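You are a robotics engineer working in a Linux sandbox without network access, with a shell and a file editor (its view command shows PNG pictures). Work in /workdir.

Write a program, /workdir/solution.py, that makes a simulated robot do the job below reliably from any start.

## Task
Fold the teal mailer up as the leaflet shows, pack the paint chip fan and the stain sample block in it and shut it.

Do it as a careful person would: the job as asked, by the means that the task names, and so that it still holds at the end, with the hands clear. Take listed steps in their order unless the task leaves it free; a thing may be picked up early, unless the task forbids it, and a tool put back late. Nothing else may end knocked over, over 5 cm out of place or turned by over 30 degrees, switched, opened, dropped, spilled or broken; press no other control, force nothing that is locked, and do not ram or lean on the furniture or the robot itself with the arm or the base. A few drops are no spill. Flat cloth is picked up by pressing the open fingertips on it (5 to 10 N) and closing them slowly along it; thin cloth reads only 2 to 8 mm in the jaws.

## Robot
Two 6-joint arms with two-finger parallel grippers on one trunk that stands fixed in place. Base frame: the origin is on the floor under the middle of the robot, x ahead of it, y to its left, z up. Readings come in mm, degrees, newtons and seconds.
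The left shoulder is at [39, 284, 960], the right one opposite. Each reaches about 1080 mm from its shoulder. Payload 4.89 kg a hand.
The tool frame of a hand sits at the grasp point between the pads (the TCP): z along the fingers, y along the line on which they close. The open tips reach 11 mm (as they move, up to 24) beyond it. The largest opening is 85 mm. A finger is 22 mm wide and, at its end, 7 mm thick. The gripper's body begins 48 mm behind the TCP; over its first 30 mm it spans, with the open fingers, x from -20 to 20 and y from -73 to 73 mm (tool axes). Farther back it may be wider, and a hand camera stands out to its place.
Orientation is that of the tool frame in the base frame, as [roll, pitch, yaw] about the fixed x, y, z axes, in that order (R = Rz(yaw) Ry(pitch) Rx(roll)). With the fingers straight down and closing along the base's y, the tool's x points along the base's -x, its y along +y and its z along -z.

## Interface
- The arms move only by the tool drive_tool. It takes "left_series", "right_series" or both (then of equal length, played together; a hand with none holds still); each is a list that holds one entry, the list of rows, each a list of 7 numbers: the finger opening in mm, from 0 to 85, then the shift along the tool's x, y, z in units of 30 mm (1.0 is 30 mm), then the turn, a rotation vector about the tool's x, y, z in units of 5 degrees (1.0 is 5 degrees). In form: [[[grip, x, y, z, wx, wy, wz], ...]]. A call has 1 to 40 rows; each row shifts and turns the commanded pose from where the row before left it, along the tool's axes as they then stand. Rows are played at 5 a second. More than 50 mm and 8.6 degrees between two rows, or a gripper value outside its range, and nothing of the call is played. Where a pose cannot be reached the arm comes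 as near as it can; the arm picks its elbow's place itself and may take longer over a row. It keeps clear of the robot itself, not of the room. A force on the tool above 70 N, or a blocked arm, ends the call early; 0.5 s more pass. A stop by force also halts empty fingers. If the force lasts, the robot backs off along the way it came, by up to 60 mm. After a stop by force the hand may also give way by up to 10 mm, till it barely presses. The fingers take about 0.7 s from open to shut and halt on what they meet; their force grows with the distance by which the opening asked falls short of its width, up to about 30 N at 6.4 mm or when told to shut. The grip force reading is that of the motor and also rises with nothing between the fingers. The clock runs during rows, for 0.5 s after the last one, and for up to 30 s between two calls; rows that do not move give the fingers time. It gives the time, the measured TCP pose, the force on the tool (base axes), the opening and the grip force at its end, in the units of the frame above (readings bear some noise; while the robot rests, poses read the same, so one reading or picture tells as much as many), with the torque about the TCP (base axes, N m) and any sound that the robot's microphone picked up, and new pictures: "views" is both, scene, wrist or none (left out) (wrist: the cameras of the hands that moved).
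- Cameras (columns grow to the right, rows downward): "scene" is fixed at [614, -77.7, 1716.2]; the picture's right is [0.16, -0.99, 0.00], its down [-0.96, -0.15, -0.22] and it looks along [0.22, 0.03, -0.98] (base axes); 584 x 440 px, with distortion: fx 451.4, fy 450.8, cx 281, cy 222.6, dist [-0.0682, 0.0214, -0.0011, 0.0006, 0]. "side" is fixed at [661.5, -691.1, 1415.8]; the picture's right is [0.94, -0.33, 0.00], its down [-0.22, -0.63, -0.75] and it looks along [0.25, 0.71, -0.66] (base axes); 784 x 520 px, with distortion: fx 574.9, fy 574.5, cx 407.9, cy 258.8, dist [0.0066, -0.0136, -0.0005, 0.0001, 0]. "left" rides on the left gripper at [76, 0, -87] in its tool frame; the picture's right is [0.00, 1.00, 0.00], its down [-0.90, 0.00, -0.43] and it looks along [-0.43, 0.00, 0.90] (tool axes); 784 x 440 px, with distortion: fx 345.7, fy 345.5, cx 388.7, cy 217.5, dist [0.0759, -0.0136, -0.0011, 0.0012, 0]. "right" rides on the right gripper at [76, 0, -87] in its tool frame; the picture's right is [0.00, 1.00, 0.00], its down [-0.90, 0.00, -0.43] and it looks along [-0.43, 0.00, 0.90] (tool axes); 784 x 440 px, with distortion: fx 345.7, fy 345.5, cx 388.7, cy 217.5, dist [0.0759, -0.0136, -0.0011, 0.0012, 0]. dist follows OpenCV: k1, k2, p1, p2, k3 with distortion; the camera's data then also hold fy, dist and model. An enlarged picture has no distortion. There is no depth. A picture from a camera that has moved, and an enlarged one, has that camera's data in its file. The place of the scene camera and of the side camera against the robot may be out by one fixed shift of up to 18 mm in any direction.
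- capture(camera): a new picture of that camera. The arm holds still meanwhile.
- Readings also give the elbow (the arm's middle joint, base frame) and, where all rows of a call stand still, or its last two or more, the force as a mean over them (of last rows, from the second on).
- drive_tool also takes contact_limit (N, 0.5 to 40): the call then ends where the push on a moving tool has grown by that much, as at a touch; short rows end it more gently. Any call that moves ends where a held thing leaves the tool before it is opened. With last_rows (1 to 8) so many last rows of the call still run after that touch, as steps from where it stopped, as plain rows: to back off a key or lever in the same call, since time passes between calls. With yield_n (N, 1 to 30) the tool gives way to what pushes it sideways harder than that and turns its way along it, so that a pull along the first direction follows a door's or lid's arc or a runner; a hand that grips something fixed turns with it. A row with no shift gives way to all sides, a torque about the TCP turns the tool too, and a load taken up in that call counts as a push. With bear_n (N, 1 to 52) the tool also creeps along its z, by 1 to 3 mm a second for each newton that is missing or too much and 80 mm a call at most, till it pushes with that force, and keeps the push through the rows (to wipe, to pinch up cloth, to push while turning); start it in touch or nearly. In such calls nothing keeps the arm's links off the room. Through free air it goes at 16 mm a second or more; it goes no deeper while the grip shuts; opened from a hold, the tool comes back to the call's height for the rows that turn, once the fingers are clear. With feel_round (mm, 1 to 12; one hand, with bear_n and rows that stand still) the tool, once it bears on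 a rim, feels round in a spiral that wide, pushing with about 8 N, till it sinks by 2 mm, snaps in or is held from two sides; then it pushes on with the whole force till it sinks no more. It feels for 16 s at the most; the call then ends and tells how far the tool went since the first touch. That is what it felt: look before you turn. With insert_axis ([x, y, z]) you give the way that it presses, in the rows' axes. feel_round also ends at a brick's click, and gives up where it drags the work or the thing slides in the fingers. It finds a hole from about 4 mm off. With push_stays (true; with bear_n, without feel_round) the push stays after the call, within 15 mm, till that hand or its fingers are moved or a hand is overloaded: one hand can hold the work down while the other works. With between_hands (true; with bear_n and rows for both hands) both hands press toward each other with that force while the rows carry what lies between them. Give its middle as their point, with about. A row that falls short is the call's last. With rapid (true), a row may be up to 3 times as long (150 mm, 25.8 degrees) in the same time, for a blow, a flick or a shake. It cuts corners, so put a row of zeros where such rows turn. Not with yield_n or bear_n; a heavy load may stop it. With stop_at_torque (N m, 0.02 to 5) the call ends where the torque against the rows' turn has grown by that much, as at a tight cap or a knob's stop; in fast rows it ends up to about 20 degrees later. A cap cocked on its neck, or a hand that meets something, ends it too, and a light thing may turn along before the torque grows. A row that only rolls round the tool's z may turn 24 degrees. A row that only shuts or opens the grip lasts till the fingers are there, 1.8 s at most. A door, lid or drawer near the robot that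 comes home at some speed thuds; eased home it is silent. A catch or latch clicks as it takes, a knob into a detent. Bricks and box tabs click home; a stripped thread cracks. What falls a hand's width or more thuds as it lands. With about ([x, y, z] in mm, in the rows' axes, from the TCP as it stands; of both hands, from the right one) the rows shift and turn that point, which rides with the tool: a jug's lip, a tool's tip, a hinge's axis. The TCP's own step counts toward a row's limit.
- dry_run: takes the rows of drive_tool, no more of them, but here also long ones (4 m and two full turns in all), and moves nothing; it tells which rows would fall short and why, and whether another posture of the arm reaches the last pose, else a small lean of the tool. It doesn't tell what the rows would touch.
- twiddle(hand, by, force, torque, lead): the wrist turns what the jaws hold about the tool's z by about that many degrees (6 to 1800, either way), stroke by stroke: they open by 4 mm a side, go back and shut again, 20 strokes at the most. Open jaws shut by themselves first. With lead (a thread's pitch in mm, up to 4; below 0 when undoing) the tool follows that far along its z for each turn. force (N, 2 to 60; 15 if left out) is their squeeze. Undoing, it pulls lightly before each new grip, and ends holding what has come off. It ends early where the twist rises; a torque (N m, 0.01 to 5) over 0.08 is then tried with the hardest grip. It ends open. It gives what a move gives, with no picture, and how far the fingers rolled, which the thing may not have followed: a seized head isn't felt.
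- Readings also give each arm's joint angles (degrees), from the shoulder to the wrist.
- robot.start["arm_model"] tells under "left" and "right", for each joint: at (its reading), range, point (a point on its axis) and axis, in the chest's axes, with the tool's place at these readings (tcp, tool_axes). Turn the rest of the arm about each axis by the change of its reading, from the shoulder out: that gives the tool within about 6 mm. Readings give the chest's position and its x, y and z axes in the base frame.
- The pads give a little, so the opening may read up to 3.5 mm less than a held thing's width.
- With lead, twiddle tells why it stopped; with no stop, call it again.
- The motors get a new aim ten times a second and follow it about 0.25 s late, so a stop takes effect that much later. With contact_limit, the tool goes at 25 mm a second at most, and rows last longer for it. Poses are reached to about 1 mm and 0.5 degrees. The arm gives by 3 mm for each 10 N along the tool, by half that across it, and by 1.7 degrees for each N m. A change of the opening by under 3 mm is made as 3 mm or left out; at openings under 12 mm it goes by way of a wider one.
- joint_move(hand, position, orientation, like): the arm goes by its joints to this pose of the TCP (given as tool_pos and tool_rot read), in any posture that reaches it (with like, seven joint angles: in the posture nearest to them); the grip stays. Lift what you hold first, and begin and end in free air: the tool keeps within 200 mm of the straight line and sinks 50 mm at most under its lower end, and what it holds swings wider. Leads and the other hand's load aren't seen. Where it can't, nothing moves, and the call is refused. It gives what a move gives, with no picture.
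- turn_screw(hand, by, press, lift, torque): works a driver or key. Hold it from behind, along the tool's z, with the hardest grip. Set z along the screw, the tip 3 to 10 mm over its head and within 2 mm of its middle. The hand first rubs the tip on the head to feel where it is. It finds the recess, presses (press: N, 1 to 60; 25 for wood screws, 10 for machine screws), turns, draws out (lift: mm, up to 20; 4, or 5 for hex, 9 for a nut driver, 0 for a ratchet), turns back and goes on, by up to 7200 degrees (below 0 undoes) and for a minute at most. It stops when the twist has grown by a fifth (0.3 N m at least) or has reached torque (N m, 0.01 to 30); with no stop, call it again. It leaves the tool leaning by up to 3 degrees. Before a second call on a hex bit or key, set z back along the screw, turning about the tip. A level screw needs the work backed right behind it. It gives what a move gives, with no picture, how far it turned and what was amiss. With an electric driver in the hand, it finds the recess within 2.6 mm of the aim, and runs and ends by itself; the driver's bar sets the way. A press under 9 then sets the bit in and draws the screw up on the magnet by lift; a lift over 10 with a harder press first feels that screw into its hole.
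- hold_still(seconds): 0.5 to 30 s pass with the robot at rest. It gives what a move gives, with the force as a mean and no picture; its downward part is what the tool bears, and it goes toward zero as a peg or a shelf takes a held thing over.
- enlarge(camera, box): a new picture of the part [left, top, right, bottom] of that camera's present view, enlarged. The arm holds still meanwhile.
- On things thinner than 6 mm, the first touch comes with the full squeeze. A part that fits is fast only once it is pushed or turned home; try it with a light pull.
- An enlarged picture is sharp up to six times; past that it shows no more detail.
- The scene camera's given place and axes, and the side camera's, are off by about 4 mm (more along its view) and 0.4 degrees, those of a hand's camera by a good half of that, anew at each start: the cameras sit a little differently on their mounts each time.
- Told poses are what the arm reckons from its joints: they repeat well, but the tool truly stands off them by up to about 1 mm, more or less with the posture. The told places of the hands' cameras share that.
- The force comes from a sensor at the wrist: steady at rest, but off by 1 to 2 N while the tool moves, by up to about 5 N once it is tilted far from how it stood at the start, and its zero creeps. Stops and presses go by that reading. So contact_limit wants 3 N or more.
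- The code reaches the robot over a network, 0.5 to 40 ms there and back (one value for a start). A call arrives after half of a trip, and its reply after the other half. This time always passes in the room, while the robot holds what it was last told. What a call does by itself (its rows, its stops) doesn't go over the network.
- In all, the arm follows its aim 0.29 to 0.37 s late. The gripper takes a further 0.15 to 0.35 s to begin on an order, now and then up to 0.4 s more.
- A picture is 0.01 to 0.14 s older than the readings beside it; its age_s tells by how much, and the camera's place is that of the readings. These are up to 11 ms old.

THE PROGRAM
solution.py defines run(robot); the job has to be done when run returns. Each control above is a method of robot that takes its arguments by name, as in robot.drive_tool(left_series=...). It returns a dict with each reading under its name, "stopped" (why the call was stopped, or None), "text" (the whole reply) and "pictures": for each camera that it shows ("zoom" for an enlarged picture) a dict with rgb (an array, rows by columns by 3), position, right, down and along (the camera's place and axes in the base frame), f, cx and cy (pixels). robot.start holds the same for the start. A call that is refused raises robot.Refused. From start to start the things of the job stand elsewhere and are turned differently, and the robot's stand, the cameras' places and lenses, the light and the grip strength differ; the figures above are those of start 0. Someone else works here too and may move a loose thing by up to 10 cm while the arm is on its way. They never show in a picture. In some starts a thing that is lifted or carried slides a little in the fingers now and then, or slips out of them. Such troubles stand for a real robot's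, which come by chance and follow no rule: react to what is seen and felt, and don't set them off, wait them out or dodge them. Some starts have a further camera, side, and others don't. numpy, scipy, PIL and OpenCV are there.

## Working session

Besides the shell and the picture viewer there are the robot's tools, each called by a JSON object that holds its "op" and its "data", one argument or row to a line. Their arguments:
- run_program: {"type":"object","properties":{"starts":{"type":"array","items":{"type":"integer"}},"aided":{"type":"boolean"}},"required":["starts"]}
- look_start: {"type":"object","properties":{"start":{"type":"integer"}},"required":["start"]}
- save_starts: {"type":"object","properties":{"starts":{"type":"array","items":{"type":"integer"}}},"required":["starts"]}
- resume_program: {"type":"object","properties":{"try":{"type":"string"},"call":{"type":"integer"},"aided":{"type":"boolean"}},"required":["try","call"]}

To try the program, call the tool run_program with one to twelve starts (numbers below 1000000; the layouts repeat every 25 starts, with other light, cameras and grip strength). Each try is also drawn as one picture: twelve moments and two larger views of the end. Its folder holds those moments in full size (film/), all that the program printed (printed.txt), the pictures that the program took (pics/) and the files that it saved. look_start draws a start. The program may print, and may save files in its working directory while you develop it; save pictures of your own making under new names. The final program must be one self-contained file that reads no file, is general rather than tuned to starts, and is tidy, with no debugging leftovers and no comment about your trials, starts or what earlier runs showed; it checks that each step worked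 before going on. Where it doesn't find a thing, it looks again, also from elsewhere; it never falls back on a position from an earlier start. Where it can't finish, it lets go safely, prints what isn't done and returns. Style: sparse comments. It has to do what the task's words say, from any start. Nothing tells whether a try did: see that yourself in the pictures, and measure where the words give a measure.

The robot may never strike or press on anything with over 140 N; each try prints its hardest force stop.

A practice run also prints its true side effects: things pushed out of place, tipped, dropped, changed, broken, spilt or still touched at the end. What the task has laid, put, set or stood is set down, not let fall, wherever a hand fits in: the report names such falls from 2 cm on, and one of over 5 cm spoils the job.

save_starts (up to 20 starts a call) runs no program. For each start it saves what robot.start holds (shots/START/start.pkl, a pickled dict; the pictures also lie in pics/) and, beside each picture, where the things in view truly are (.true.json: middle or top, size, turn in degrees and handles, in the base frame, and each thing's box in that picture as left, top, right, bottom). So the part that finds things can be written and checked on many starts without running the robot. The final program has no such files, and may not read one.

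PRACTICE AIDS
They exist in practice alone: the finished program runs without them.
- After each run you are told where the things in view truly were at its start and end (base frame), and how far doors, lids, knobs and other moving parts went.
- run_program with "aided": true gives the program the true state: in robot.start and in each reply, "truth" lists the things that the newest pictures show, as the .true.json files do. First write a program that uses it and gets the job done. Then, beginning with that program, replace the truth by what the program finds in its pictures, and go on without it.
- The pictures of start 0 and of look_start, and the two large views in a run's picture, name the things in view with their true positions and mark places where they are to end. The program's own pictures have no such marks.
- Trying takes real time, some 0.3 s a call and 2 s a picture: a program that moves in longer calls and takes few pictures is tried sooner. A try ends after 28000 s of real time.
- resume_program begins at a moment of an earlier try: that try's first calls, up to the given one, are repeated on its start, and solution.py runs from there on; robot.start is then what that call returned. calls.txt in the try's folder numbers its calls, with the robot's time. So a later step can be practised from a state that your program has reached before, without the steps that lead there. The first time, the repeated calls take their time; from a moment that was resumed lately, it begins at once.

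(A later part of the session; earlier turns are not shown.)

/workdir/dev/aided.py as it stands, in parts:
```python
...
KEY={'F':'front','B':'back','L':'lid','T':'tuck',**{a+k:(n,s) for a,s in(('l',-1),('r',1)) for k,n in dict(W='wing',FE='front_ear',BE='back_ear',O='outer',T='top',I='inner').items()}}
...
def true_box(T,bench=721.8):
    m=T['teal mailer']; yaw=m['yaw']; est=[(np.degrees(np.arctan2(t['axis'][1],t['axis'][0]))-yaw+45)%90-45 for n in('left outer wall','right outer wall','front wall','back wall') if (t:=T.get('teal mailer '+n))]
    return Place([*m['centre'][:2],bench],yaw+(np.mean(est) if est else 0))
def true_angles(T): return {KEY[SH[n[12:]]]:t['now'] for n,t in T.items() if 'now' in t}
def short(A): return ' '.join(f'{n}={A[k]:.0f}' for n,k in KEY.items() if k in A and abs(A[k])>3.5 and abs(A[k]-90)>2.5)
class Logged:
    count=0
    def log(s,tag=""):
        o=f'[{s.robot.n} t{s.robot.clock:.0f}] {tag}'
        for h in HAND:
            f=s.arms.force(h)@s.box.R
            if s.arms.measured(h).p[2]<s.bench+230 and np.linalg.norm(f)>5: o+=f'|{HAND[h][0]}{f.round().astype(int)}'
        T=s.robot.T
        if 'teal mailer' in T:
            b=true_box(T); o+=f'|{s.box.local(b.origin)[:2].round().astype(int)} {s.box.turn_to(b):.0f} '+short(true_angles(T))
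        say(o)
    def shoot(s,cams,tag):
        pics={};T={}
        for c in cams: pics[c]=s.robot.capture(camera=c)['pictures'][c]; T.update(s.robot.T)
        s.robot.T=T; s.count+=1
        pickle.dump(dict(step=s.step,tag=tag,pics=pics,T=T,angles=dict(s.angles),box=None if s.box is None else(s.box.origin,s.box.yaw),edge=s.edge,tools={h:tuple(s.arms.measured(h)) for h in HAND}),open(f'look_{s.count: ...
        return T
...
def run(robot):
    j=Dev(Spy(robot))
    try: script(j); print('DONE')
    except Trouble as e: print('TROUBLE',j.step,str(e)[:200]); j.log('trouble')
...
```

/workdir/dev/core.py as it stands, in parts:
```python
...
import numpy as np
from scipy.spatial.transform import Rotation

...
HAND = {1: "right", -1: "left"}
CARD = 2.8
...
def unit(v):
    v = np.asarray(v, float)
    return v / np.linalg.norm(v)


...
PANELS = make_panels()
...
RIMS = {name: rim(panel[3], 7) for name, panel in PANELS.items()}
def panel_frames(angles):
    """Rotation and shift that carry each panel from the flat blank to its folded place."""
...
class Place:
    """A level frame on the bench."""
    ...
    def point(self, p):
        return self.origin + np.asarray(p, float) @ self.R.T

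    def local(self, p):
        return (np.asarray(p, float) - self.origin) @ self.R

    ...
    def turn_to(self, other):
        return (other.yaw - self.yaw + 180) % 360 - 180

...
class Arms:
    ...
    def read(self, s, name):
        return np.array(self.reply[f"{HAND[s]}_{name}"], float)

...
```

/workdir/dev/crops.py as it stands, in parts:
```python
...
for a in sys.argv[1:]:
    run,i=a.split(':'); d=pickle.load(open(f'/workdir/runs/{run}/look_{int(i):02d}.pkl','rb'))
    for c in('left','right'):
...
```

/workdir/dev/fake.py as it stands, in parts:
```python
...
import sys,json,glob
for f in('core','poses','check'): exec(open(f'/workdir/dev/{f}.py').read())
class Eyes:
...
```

View /workdir/dev/v.png

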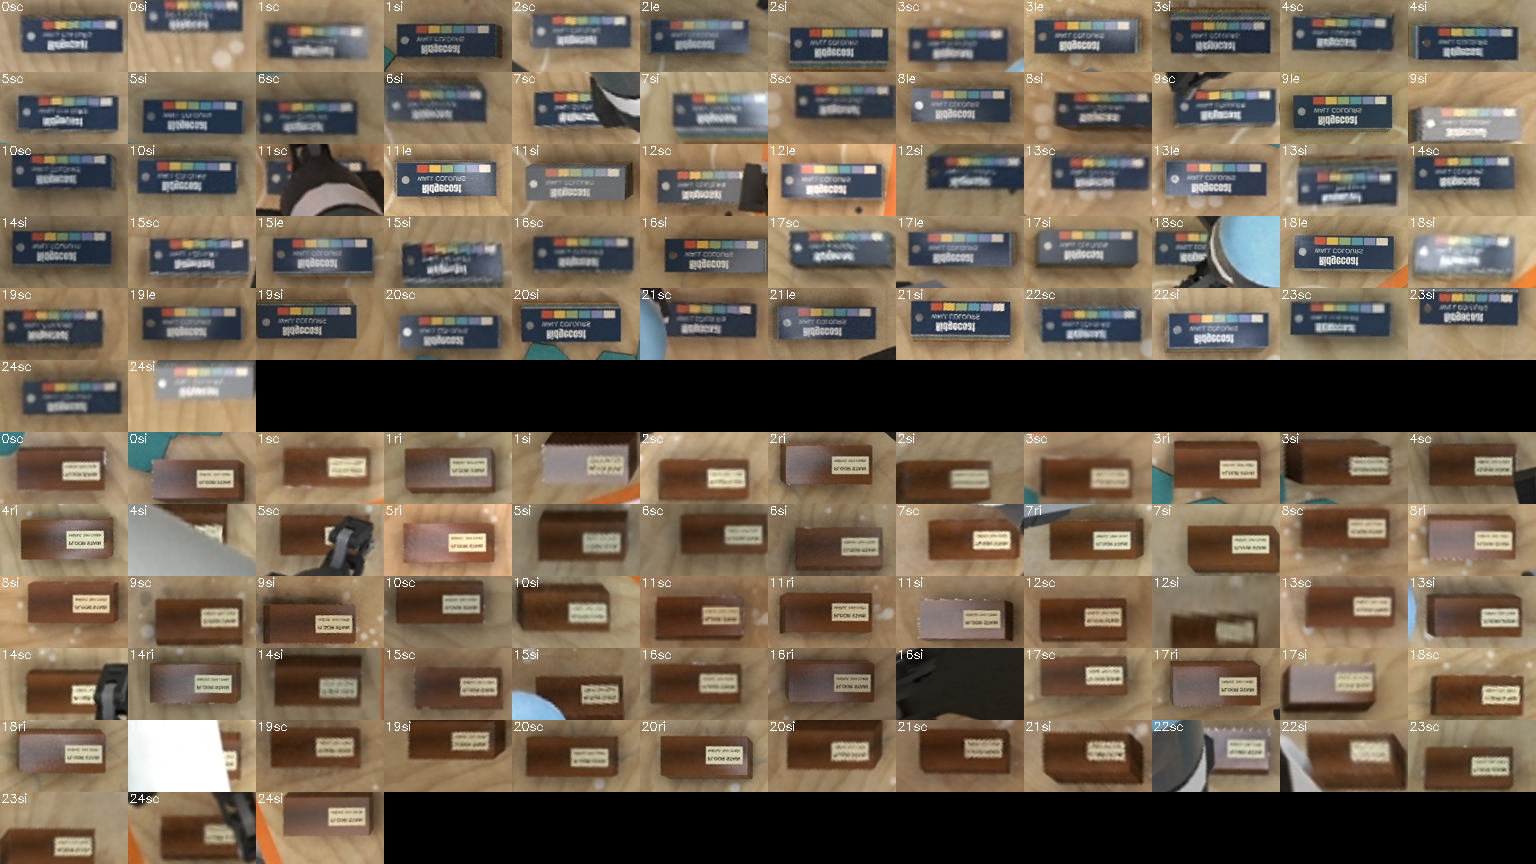

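```bash
cd /workdir; cat > dev/eyes.py <<'E'


# ---------------------------------------------------------------- seeing

class View:
    """An undistorted picture, its colours scaled so that the bench always looks alike."""

    def __init__(self, camera, picture, mount):
        self.camera, self.mount = camera, mount
        self.lens = np.array([[picture["f"], 0, picture["cx"]], [0, picture.get("fy", picture["f"]), picture["cy"]], [0, 0, 1]])
        self.position = np.array(picture["position"], float)
        self.axes = np.array([picture[axis] for axis in ("right", "down", "along")], float)
        rgb, dist = np.asarray(picture["rgb"], np.float32), np.array(picture.get("dist", [0] * 5), float)
        self.seen = cv2.undistort(np.ones(rgb.shape[:2], np.float32), self.lens, dist) > 0.99
        if camera in HAND.values():
            self.seen &= ~self.covered([self.pixels(part) for part in OPEN_FINGERS])
        rgb = cv2.GaussianBlur(cv2.undistort(rgb, self.lens, dist), (0, 0), 0.7)
        r, g, b = rgb.transpose(2, 0, 1)
        wood = self.seen & (r > g) & (g > b) & (g > 0.65 * r) & (b < 0.8 * r) & (b > 0.4 * r) & (r > 60)
        self.rgb = rgb * (WOOD / np.median(rgb[wood], axis=0) if wood.sum() > 2000 else 1)
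        green, light = greenness(self.rgb), self.rgb.mean(2) + 8
        peak = cv2.dilate(cv2.blur(green, (3, 3)), np.ones((5, 5)))
        teal = (green > 0.1 * light) & (green > np.minimum(0.5 * peak, 0.3 * light)) & (peak > 4)
        self.teal = opened(teal, 2) & self.seen
        solid = cv2.morphologyEx(self.teal.astype(np.uint8), cv2.MORPH_CLOSE, np.ones((3, 3)))
        self.outside = (cv2.distanceTransform(1 - solid, cv2.DIST_L2, 5) - cv2.distanceTransform(solid, cv2.DIST_L2, 5)
                        + solid - 0.5)

    def pixels(self, points):
        return (points @ self.lens.T)[..., :2] / np.maximum(points[..., 2:], 1)

    def project(self, points, mount=None):
        mount = self.mount if mount is None else mount
        turn = cv2.Rodrigues(np.radians(mount[3:]))[0]
        return self.pixels(((points - self.position) @ self.axes.T - mount[:3]) @ turn)

    def on_level(self, pixels, height):
        rays = np.c_[pixels, np.ones(len(pixels))] @ np.linalg.inv(self.lens).T
        rays = rays @ cv2.Rodrigues(np.radians(self.mount[3:]))[0].T @ self.axes
        eye = self.position + self.mount[:3] @ self.axes
        return eye + rays * (height - eye[2]) / np.minimum(rays[:, 2:], -0.05)

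    def covered(self, polygons):
        mask = np.zeros(self.seen.shape, np.uint8)
        for polygon in polygons:
            corners = cv2.convexHull(np.round(np.clip(polygon, -9000, 9000) * 8).astype(np.int32))
            cv2.fillConvexPoly(mask, corners, 1, shift=3)
        return mask > 0

    def silhouette(self, place, angles):
        frames = panel_frames(angles)
        return self.covered([self.project(place.point(SLABS[name] @ R.T + t)) for name, (R, t) in frames.items()])

    def contour(self, place, angles):
        """Those points of the panels' rims that are seen against the background: panel numbers and flat places."""
        mask, numbers, chosen = self.silhouette(place, angles) | ~self.seen, [], []
        for number, (name, (R, t)) in enumerate(panel_frames(angles).items()):
            points, directions = RIMS[name]
            facing = unit(self.position - place.point(R @ points.mean(0) + t)) @ place.R @ R[:, 2]
            points = points + Z * CARD * (facing > 0)
            here, ahead = (self.project(place.point(p @ R.T + t)) for p in (points, points + directions))
            normal = (ahead - here)[:, ::-1] * [1, -1]
            normal /= np.linalg.norm(normal, axis=1, keepdims=True) + 1e-9
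            normal *= np.sign(((here - here.mean(0)) * normal).sum(1, keepdims=True))
            free = (sample(self.seen, here - 3 * normal) > 0.9) & (abs(facing) > 0.2)
            for step in (4, 6):
                free &= sample(mask, here + step * normal, 1) < 0.1
            numbers += [number] * free.sum()
            chosen.append(points[free])
        return np.array(numbers, int), np.vstack(chosen)

    def misfit(self, place, angles, slack=5):
        """The area in pixels by which the teal in the picture and this mailer differ."""
        model = self.silhouette(place, angles)
        _, parts = cv2.connectedComponents(self.teal.astype(np.uint8))
        teal = np.isin(parts, np.unique(parts[model & self.teal]))
        rim_ = model & ~eroded(model, 21)
        return opened((teal & ~model) | (rim_ & self.seen & (self.outside > 0)), slack).sum()

    def from_above(self, place, xs, ys):
        """The level plane through this frame as a picture, rows along y; unseen parts are NaN."""
        grid = place.point(np.stack([*np.meshgrid(xs, ys), np.zeros((len(ys), len(xs)))], -1))
        rgb = np.where(self.seen[..., None], self.rgb, np.nan).astype(np.float32)
        return cv2.remap(rgb, self.project(grid).astype(np.float32), None, cv2.INTER_LINEAR, borderValue=[np.nan] * 3)


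def greenness(rgb):
    """Zero for wood and for grey, high for teal, below zero for walnut."""
    return rgb @ np.float32([-0.57, 1, -0.43])


def opened(mask, size):
    return cv2.morphologyEx(mask.astype(np.uint8), cv2.MORPH_OPEN, np.ones((size, size))) > 0 if size % 2 else \
        cv2.medianBlur(mask.astype(np.uint8), 3) > 0


def eroded(mask, size):
    return cv2.erode(mask.astype(np.uint8), np.ones((size, size))) > 0


def sample(image, pixels, beyond=0):
    return map_coordinates(image, pixels.T[::-1], float, order=1, cval=beyond)


def open_fingers():
    """Boxes round the open fingers, in the axes of the hand's camera."""
    axes = np.array([[0, 1, 0], [-0.9, 0, -0.43], [-0.43, 0, 0.9]])
    boxes = [((-15, 15), (37, 62), (15, -40)), ((-24, 24), (22, 80), (-33, -55))]
    return [(np.array([(x, s * y, z) for x in xs for y in ys for z in zs]) - CAMERA) @ axes.T
            for xs, ys, zs in boxes for s in HAND]


WOOD = np.float32([180, 150, 110])
CAMERA = np.array([76, 0, -87])
OPEN_FINGERS = open_fingers()
SLABS = {name: np.array([(*p, z) for p in panel[3] for z in (0, CARD)]) for name, panel in PANELS.items()}


def fit(views, place, angles, loose, height_spread=0.3, calibrate=False):
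    """Draw the mailer's contour onto the teal in the views by its place, loose creases and camera mounts."""
    cameras = sorted({view.camera for view in views}) if calibrate else []
    start = np.array([*place.origin, place.yaw, *(angles.get(name, 0.0) for name in loose), *[0] * 6 * len(cameras)])
    spread = np.array([50, 50, height_spread, 20, *loose.values(), *([2.5] * 3 + [0.25] * 3) * len(cameras)])

    def unpack(x):
        mounts = dict(zip(cameras, x[4 + len(loose):].reshape(-1, 6)))
        return Place(x[:3], x[3]), {**angles, **dict(zip(loose, x[4:]))}, mounts

    def gaps(x, contours):
        place, angles, mounts = unpack(x)
        R, t = map(np.array, zip(*panel_frames(angles).values()))
        return np.concatenate([
            sample(view.outside, view.project(place.point(np.einsum("nij,nj->ni", R[k], flat) + t[k]), mounts.get(view.camera)))
            for view, (k, flat) in zip(views, contours)])

    x = start.copy()
    for width in (8, 6, 4, 3, 2, 1.5, 1, 1, 1):
        contours = [view.contour(*unpack(x)[:2]) for view in views]
        gap = gaps(x, contours)
        slope = np.array([gaps(x + d, contours) - gaps(x - d, contours) for d in np.diag(np.minimum(spread, 4) / 4)]).T
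        slope /= np.minimum(spread, 4) / 2
        weight = 0.5 / (1 + (gap / width) ** 2) ** 2
        x -= np.linalg.solve(slope.T * weight @ slope + np.diag(spread ** -2.0),
                             slope.T * weight @ gap + (x - start) / spread ** 2)
    return (*unpack(x), gap)
E
sed -i 's/^from scipy.spatial.transform import Rotation/from scipy.ndimage import map_coordinates\nfrom scipy.spatial.transform import Rotation/' dev/core.py
cat > dev/vt.py <<'E'
import sys,pickle,glob,time,json
for f in('core','poses','eyes'): exec(open(f'/workdir/dev/{f}.py').read())
src=open('/workdir/dev/aided.py').read(); exec(src[:src.index('class Logged')])
def load(run,i): return pickle.load(open(f'/workdir/runs/{run}/look_{int(i):02d}.pkl','rb'))
def draw(v,place,angles,box=(slice(0,340),slice(150,630)),z=2):
    im=np.clip(v.rgb[...,::-1],0,255).astype(np.uint8); im[~v.seen]//=2
    im=cv2.resize(im,None,fx=z,fy=z,interpolation=cv2.INTER_CUBIC); t=cv2.resize(v.teal.astype(np.uint8),None,fx=z,fy=z,interpolation=cv2.INTER_NEAREST)
    im[(t>0)&~eroded(t,3)]=(255,255,0)
    k,flat=v.contour(place,angles);R,t=map(np.array,zip(*panel_frames(angles).values()))
    for p in v.project(place.point(np.einsum("nij,nj->ni",R[k],flat)+t[k])): cv2.circle(im,tuple(np.round((p+.5)*z-.5).astype(int).tolist()),1,(0,0,255),-1)
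    return im[box[0].start*z:box[0].stop*z,box[1].start*z:box[1].stop*z]
E
cat > dev/t1.py <<'E'
exec(open('/workdir/dev/vt.py').read())
rows=[]
for run,i in(('030_start2',2),('030_start0',2)):
    d=load(run,i); t0=time.time(); V=[View(c,p,np.zeros(6)) for c,p in d['pics'].items()]; tb=true_box(d['T']); t1=time.time()
    for vs in([V[0]],[V[1]],V):
        pl,an,m,gap=fit(vs,tb,{},{},30 if len(vs)==2 else .3); print(run,tb.local(pl.origin),round(tb.turn_to(pl),2),len(gap),np.percentile(gap,[10,50,90]).round(2).tolist(),[v.misfit(pl,an) for v in vs])
    print(t1-t0,time.time()-t1)
    rows.append(np.hstack([draw(v,pl,an,(slice(30,350),slice(170,600))) for v in V]))
cv2.imwrite('/workdir/dev/v.png',np.vstack(rows))
E
python3 dev/t1.py
```

```text
030_start2 [3.9 2.4 0. ] 0.03 240 [-0.5, -0.03, 0.42] [np.int64(51)]
030_start2 [-1.3 -0.9  0.5] -0.0 241 [-0.74, -0.36, 0.12] [np.int64(62)]
030_start2 [0.2 0.2 2.6] -0.34 484 [-1.27, 0.2, 1.98] [np.int64(86), np.int64(45)]
0.0781707763671875 0.18535542488098145
030_start0 [4.2 3.1 0.3] 0.06 234 [-0.69, -0.3, 0.26] [np.int64(72)]
030_start0 [-5.8 -1.   0.3] -0.05 211 [-2.21, -0.74, -0.02] [np.int64(0)]
030_start0 [-1.8  0.8  5.3] -0.12 444 [-0.54, 0.25, 1.53] [np.int64(77), np.int64(54)]
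0.06547212600708008 0.18912005424499512
```

View /workdir/dev/v.png

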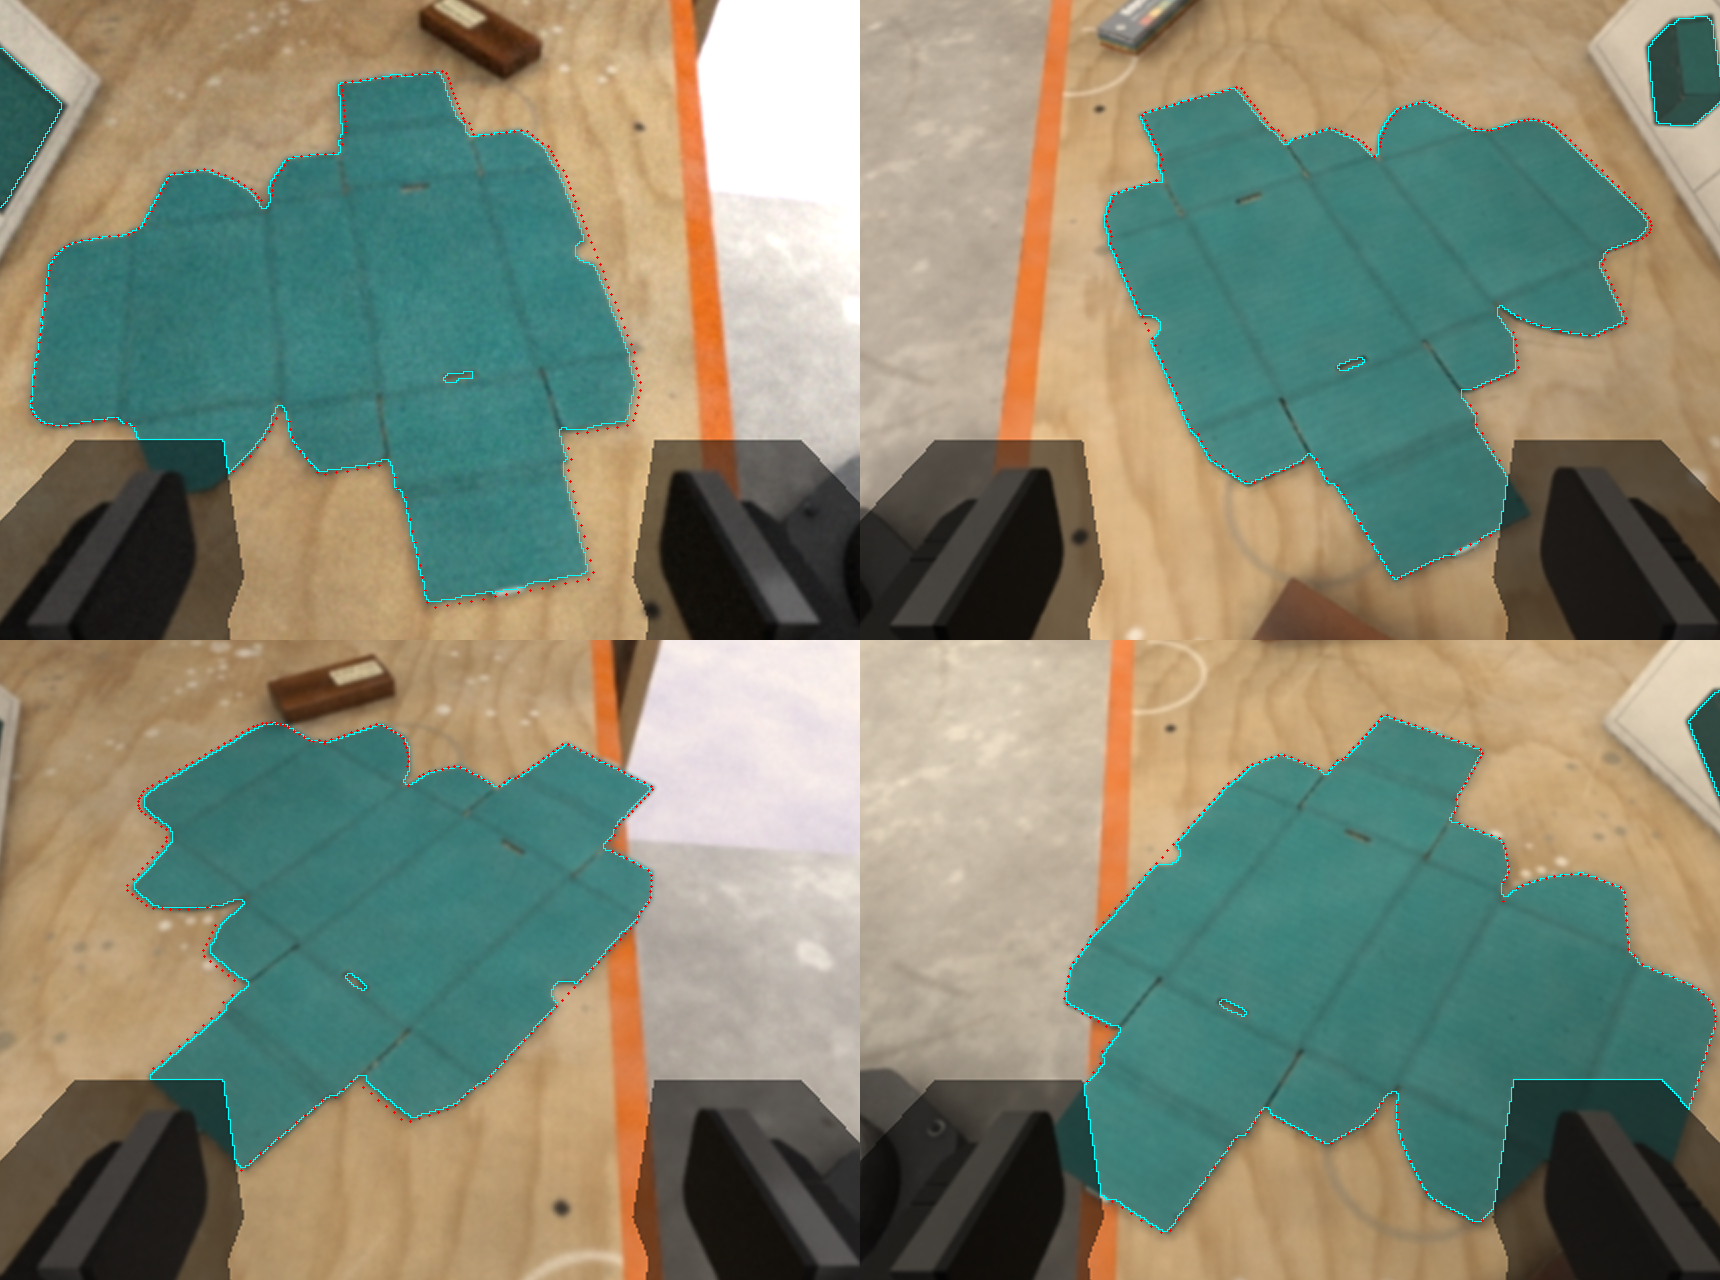

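```bash
cd /workdir; grep -h "floor" runs/030*/log.txt runs/02[4-9]*/log.txt runs/02*/printed.txt 2>/dev/null | head; cat runs/030_start0/log.txt | head -20; python3 - <<'E'
import json,glob,numpy as np
EDGES={**{k:570 for k in range(25)},**{k:620 for k in(0,1,3,6,10,16,17,23)},14:670}
for k in range(25):
    T={t['name']:t for f in glob.glob(f'/workdir/shots/{k}/pics/*.true.json') for t in json.load(open(f))['things']}
    print(k,[ (round(T[n]['centre'][0]-EDGES[k]),round(T[n]['centre'][1])) for n in('paint chip fan','stain sample block')],end='; ')
E
```

```text
[21 t43] floor {1: np.float64(0.39999999999997726), -1: np.float64(-0.10000000000002274)}|[0 0] 0 
[21 t42] floor {1: np.float64(-0.8000000000000682), -1: np.float64(-0.10000000000002274)}|[0 0] 0 
[7 t8] == find the mailer|[0 0] 0 
[18 t33] == move the stain sample block aside|[0 0] 0 
[21 t43] floor {1: np.float64(0.39999999999997726), -1: np.float64(-0.10000000000002274)}|[0 0] 0 
[27 t60] == slide the blank to the edge|[-3 -1] 1 
[34 t88] back|r[ 1  7 10]|l[ 4  2 37]|[-1 -1] 0 B=141 L=-45 lBE=-10 rBE=-10
[41 t104] == fold the back wall|[ 0 -1] 0 B=64 L=-20 rW=8
[46 t124] front|r[ 3  1 38]|[0 0] 0 F=129 B=64 L=-20 rW=8
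[52 t138] == fold the front wall|[2 1] 1 F=64 B=63 L=-20 rW=8
[60 t158] == turn the mailer|[-1  4] 1 rW=8
[66 t180] front ear|l[ 0 -3 39]|[0 0] 0 F=65 B=60 L=-20 rW=8 rFE=127
[70 t192] back ear|l[ 0 -3 39]|[0 1] 0 F=63 B=67 L=-20 rW=8 rFE=64 rBE=128
[73 t207] outer|r[ 6  0 -1]|l[ 0  0 39]|[0 2] 2 F=58 B=57 L=-20
[79 t224] == crease 1|[-1  1] 2 rW=8 rFE=64 rBE=64 rO=40
[86 t249] rolled|[-1  1] 1 F=81 rW=8 rT=70 rI=78
[87 t251] squeezed 9.2|r[-1 -2  6]|[-1  2] 1 F=81 rW=8 rT=69 rI=111
[89 t255] squeezed 9.2|[-1  1] 0 F=78 rW=8 rT=60 rI=119
[91 t259] squeezed 9.2|[0 1] 0 F=77 rW=8 rT=58 rI=122
[93 t262] squeezed 9.2|[-1  1] 0 F=77 rW=8 rT=57 rI=122
[97 t269] pressed|[0 1] 1 rW=8 rFE=68 rBE=86 rO=50 rT=33 rI=83
[103 t281] == roll 1|[ 1 -4] 3 rW=8 rFE=66 rBE=66 rO=49 rT=34 rI=71
0 [(200, 295), (268, -322)]; 1 [(340, 214), (82, -297)]; 2 [(104, 390), (198, -239)]; 3 [(215, 505), (83, -248)]; 4 [(259, 332), (112, -302)]; 5 [(264, 437), (169, -215)]; 6 [(156, 315), (133, -357)]; 7 [(122, 413), (196, -373)]; 8 [(181, 344), (88, -323)]; 9 [(113, 342), (370, -289)]; 10 [(199, 309), (103, -354)]; 11 [(147, 329), (290, -325)]; 12 [(87, 430), (256, -190)]; 13 [(230, 293), (217, -381)]; 14 [(229, 325), (101, -309)]; 15 [(120, 387), (269, -242)]; 16 [(257, 365), (139, -284)]; 17 [(142, 299), (104, -379)]; 18 [(79, 470), (167, -178)]; 19 [(219, 301), (223, -321)]; 20 [(238, 362), (207, -148)]; 21 [(243, 377), (304, -306)]; 22 [(155, 543), (260, -197)]; 23 [(265, 329), (212, -322)]; 24 [(203, 337), (103, -391)]; 
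```

```bash
cd /workdir; cat > dev/t2.py <<'E'
exec(open('/workdir/dev/vt.py').read())
HINGES=[n for n in PANELS if n!='base']
def cal(run,i):
    d=load(run,i); V=[View(c,p,np.zeros(6)) for c,p in d['pics'].items()]; tb=true_box(d['T'])
    src=open('/workdir/dev/eyes.py').read(); g=dict(globals()); exec(src[src.index('def fit'):].replace('[50, 50, height_spread, 20,','[.05,.05,.05,.02,'),g)
    return g['fit'](V,tb,{},{},calibrate=True)[2]
tiles=[]
for run,crun,idx in(('030_start2','030_start2',range(4,10)),('033_start2','030_start2',(2,3,4,5,7,9,10,11,12,13,14)),('030_start0','030_start0',range(4,10))):
    M=cal(crun,2); print(M)
    for i in idx:
        d=load(run,i); V=[View(c,p,M[c]) for c,p in d['pics'].items()]; tb=true_box(d['T']); ta=true_angles(d['T']); an=d['angles']; o=f"{d['step'][:18]:18}"
        for mode in(0,1):
            loose={n:(1.5 if min(abs(an.get(n,0)),abs(an.get(n,0)-90))<3 else 8) if mode==0 else 5 for n in HINGES}
            t0=time.time(); pl,a,m,gap=fit(V,Place(*d['box']),an,loose); o+=f"|{tb.local(pl.origin)[:2]} {tb.turn_to(pl):.1f} "+' '.join(f'{n}:{a[k]:.0f}/{ta[k]:.0f}' for n,k in KEY.items() if k in ta and abs(a[k]-ta[k])>4)
        print(o,[int(v.misfit(pl,a)) for v in V],round(time.time()-t0,2))
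        if run[2]=='3' and i in(3,9,11,12,13,14): tiles+=[draw(v,pl,a,(slice(0,240),slice(280,500)),2) for v in V]
cv2.imwrite('/workdir/dev/v.png',np.vstack([np.hstack(tiles[i:i+4]) for i in range(0,len(tiles),4)]))
E
python3 dev/t2.py
```

```text
{'left': array([ 2. ,  1.8, -2.2, -0.1,  0.1, -0. ]), 'right': array([ 1.2,  0.5,  1.9, -0. ,  0. , -0. ])}
move the stain sam|[-0.1  0. ] -0.0 |[-0.1 -0. ] -0.0  [46, 76] 0.24
slide the blank to|[0.2 0.9] 0.3 |[0.2 0.9] 0.3  [30, 121] 0.24
fold the back wall|[0.1 1. ] -0.0 lW:0/8|[0.1 1. ] -0.1  [642, 125] 0.21
fold the front wal|[0.4 0.8] -0.1 |[0.5 0.8] -0.1  [217, 0] 0.25
turn the mailer   |[-0.2 -0.4] -0.1 |[-0.2 -0.4] -0.1  [55, 75] 0.25
crease 1          |[-0.4  0.1] 0.1 |[-0.4  0. ] 0.1 rFE:68/63 [77, 68] 0.26
{'left': array([ 2. ,  1.8, -2.2, -0.1,  0.1, -0. ]), 'right': array([ 1.2,  0.5,  1.9, -0. ,  0. , -0. ])}
roll the right wal|[-0.7 -0.3] 0.0 |[-0.6 -0.2] 0.0 rBE:85/89 [130, 92] 0.18
turn the left ears|[-1.1 -0.1] 0.1 |[-1. -0.] 0.1 rFE:85/89 rBE:84/89 [45, 0] 0.25
roll the left wall|[-1.2  0.2] 0.3 |[-1.2  0.3] 0.4 rFE:85/89 rBE:84/89 [109, 30] 0.22
slide the tray ont|[-1.1  0.2] 0.0 |[-1.   0.4] 0.0 lFE:85/89 lBE:84/89 rFE:83/89 rBE:83/89 [150, 120] 0.22
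pack the paint chi|[-0.4  0.3] -0.2 |[-0.3  0.3] -0.2 lFE:85/89 lBE:84/89 rFE:83/89 rBE:83/89 [244, 125] 0.22
pack the stain sam|[-0.4  0.4] -0.2 |[-0.5  0.4] -0.2 lFE:84/89 lBE:84/89 rFE:83/89 [303, 129] 0.23
fold the right win|[-1.  -0.4] 0.2 |[-1.  -0.4] 0.2 lFE:84/89 rFE:83/89 rBE:84/90 [545, 339] 0.21
fold the left wing|[-1.1  0.5] 0.1 |[-1.1  0.5] 0.1 lFE:84/89 rFE:83/89 rBE:84/90 [535, 303] 0.24
fold the tuck flap|[-0.7  0.2] 0.3 |[-0.7  0.2] 0.3 lFE:84/89 lBE:84/90 rFE:83/89 [583, 538] 0.24
lower the lid     |[-0.4 -0.2] -0.2 |[-0.4 -0. ] -0.2 lBE:85/90 [692, 626] 0.24
shut the lid      |[-0.5  0. ] -0.2 |[-0.3  0.2] -0.2 lFE:84/89 lBE:85/90 rFE:84/89 rBE:85/90 [185, 165] 0.23
{'left': array([-0.5,  2.7, -1.1, -0.2,  0. , -0. ]), 'right': array([ 0.3,  2.9,  2.4, -0.1, -0.3, -0. ])}
move the stain sam|[-0.3 -0.1] 0.0 |[-0.3 -0.1] 0.0  [71, 34] 0.23
slide the blank to|[-0.1  0. ] 0.3 |[-0.1  0. ] 0.4  [119, 0] 0.23
fold the back wall|[ 0.7 -0. ] 0.4 rW:0/8|[ 0.6 -0. ] 0.4 rW:4/8 [127, 293] 0.22
fold the front wal|[-0.3  0. ] -0.1 |[-0.3  0. ] -0.1  [0, 542] 0.24
turn the mailer   |[0.1 0.4] -0.0 |[0.1 0.4] -0.1  [79, 71] 0.26
crease 1          |[-0.1 -0.3] -0.1 |[-0.1 -0.3] -0.1 rFE:68/64 [84, 72] 0.2
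```

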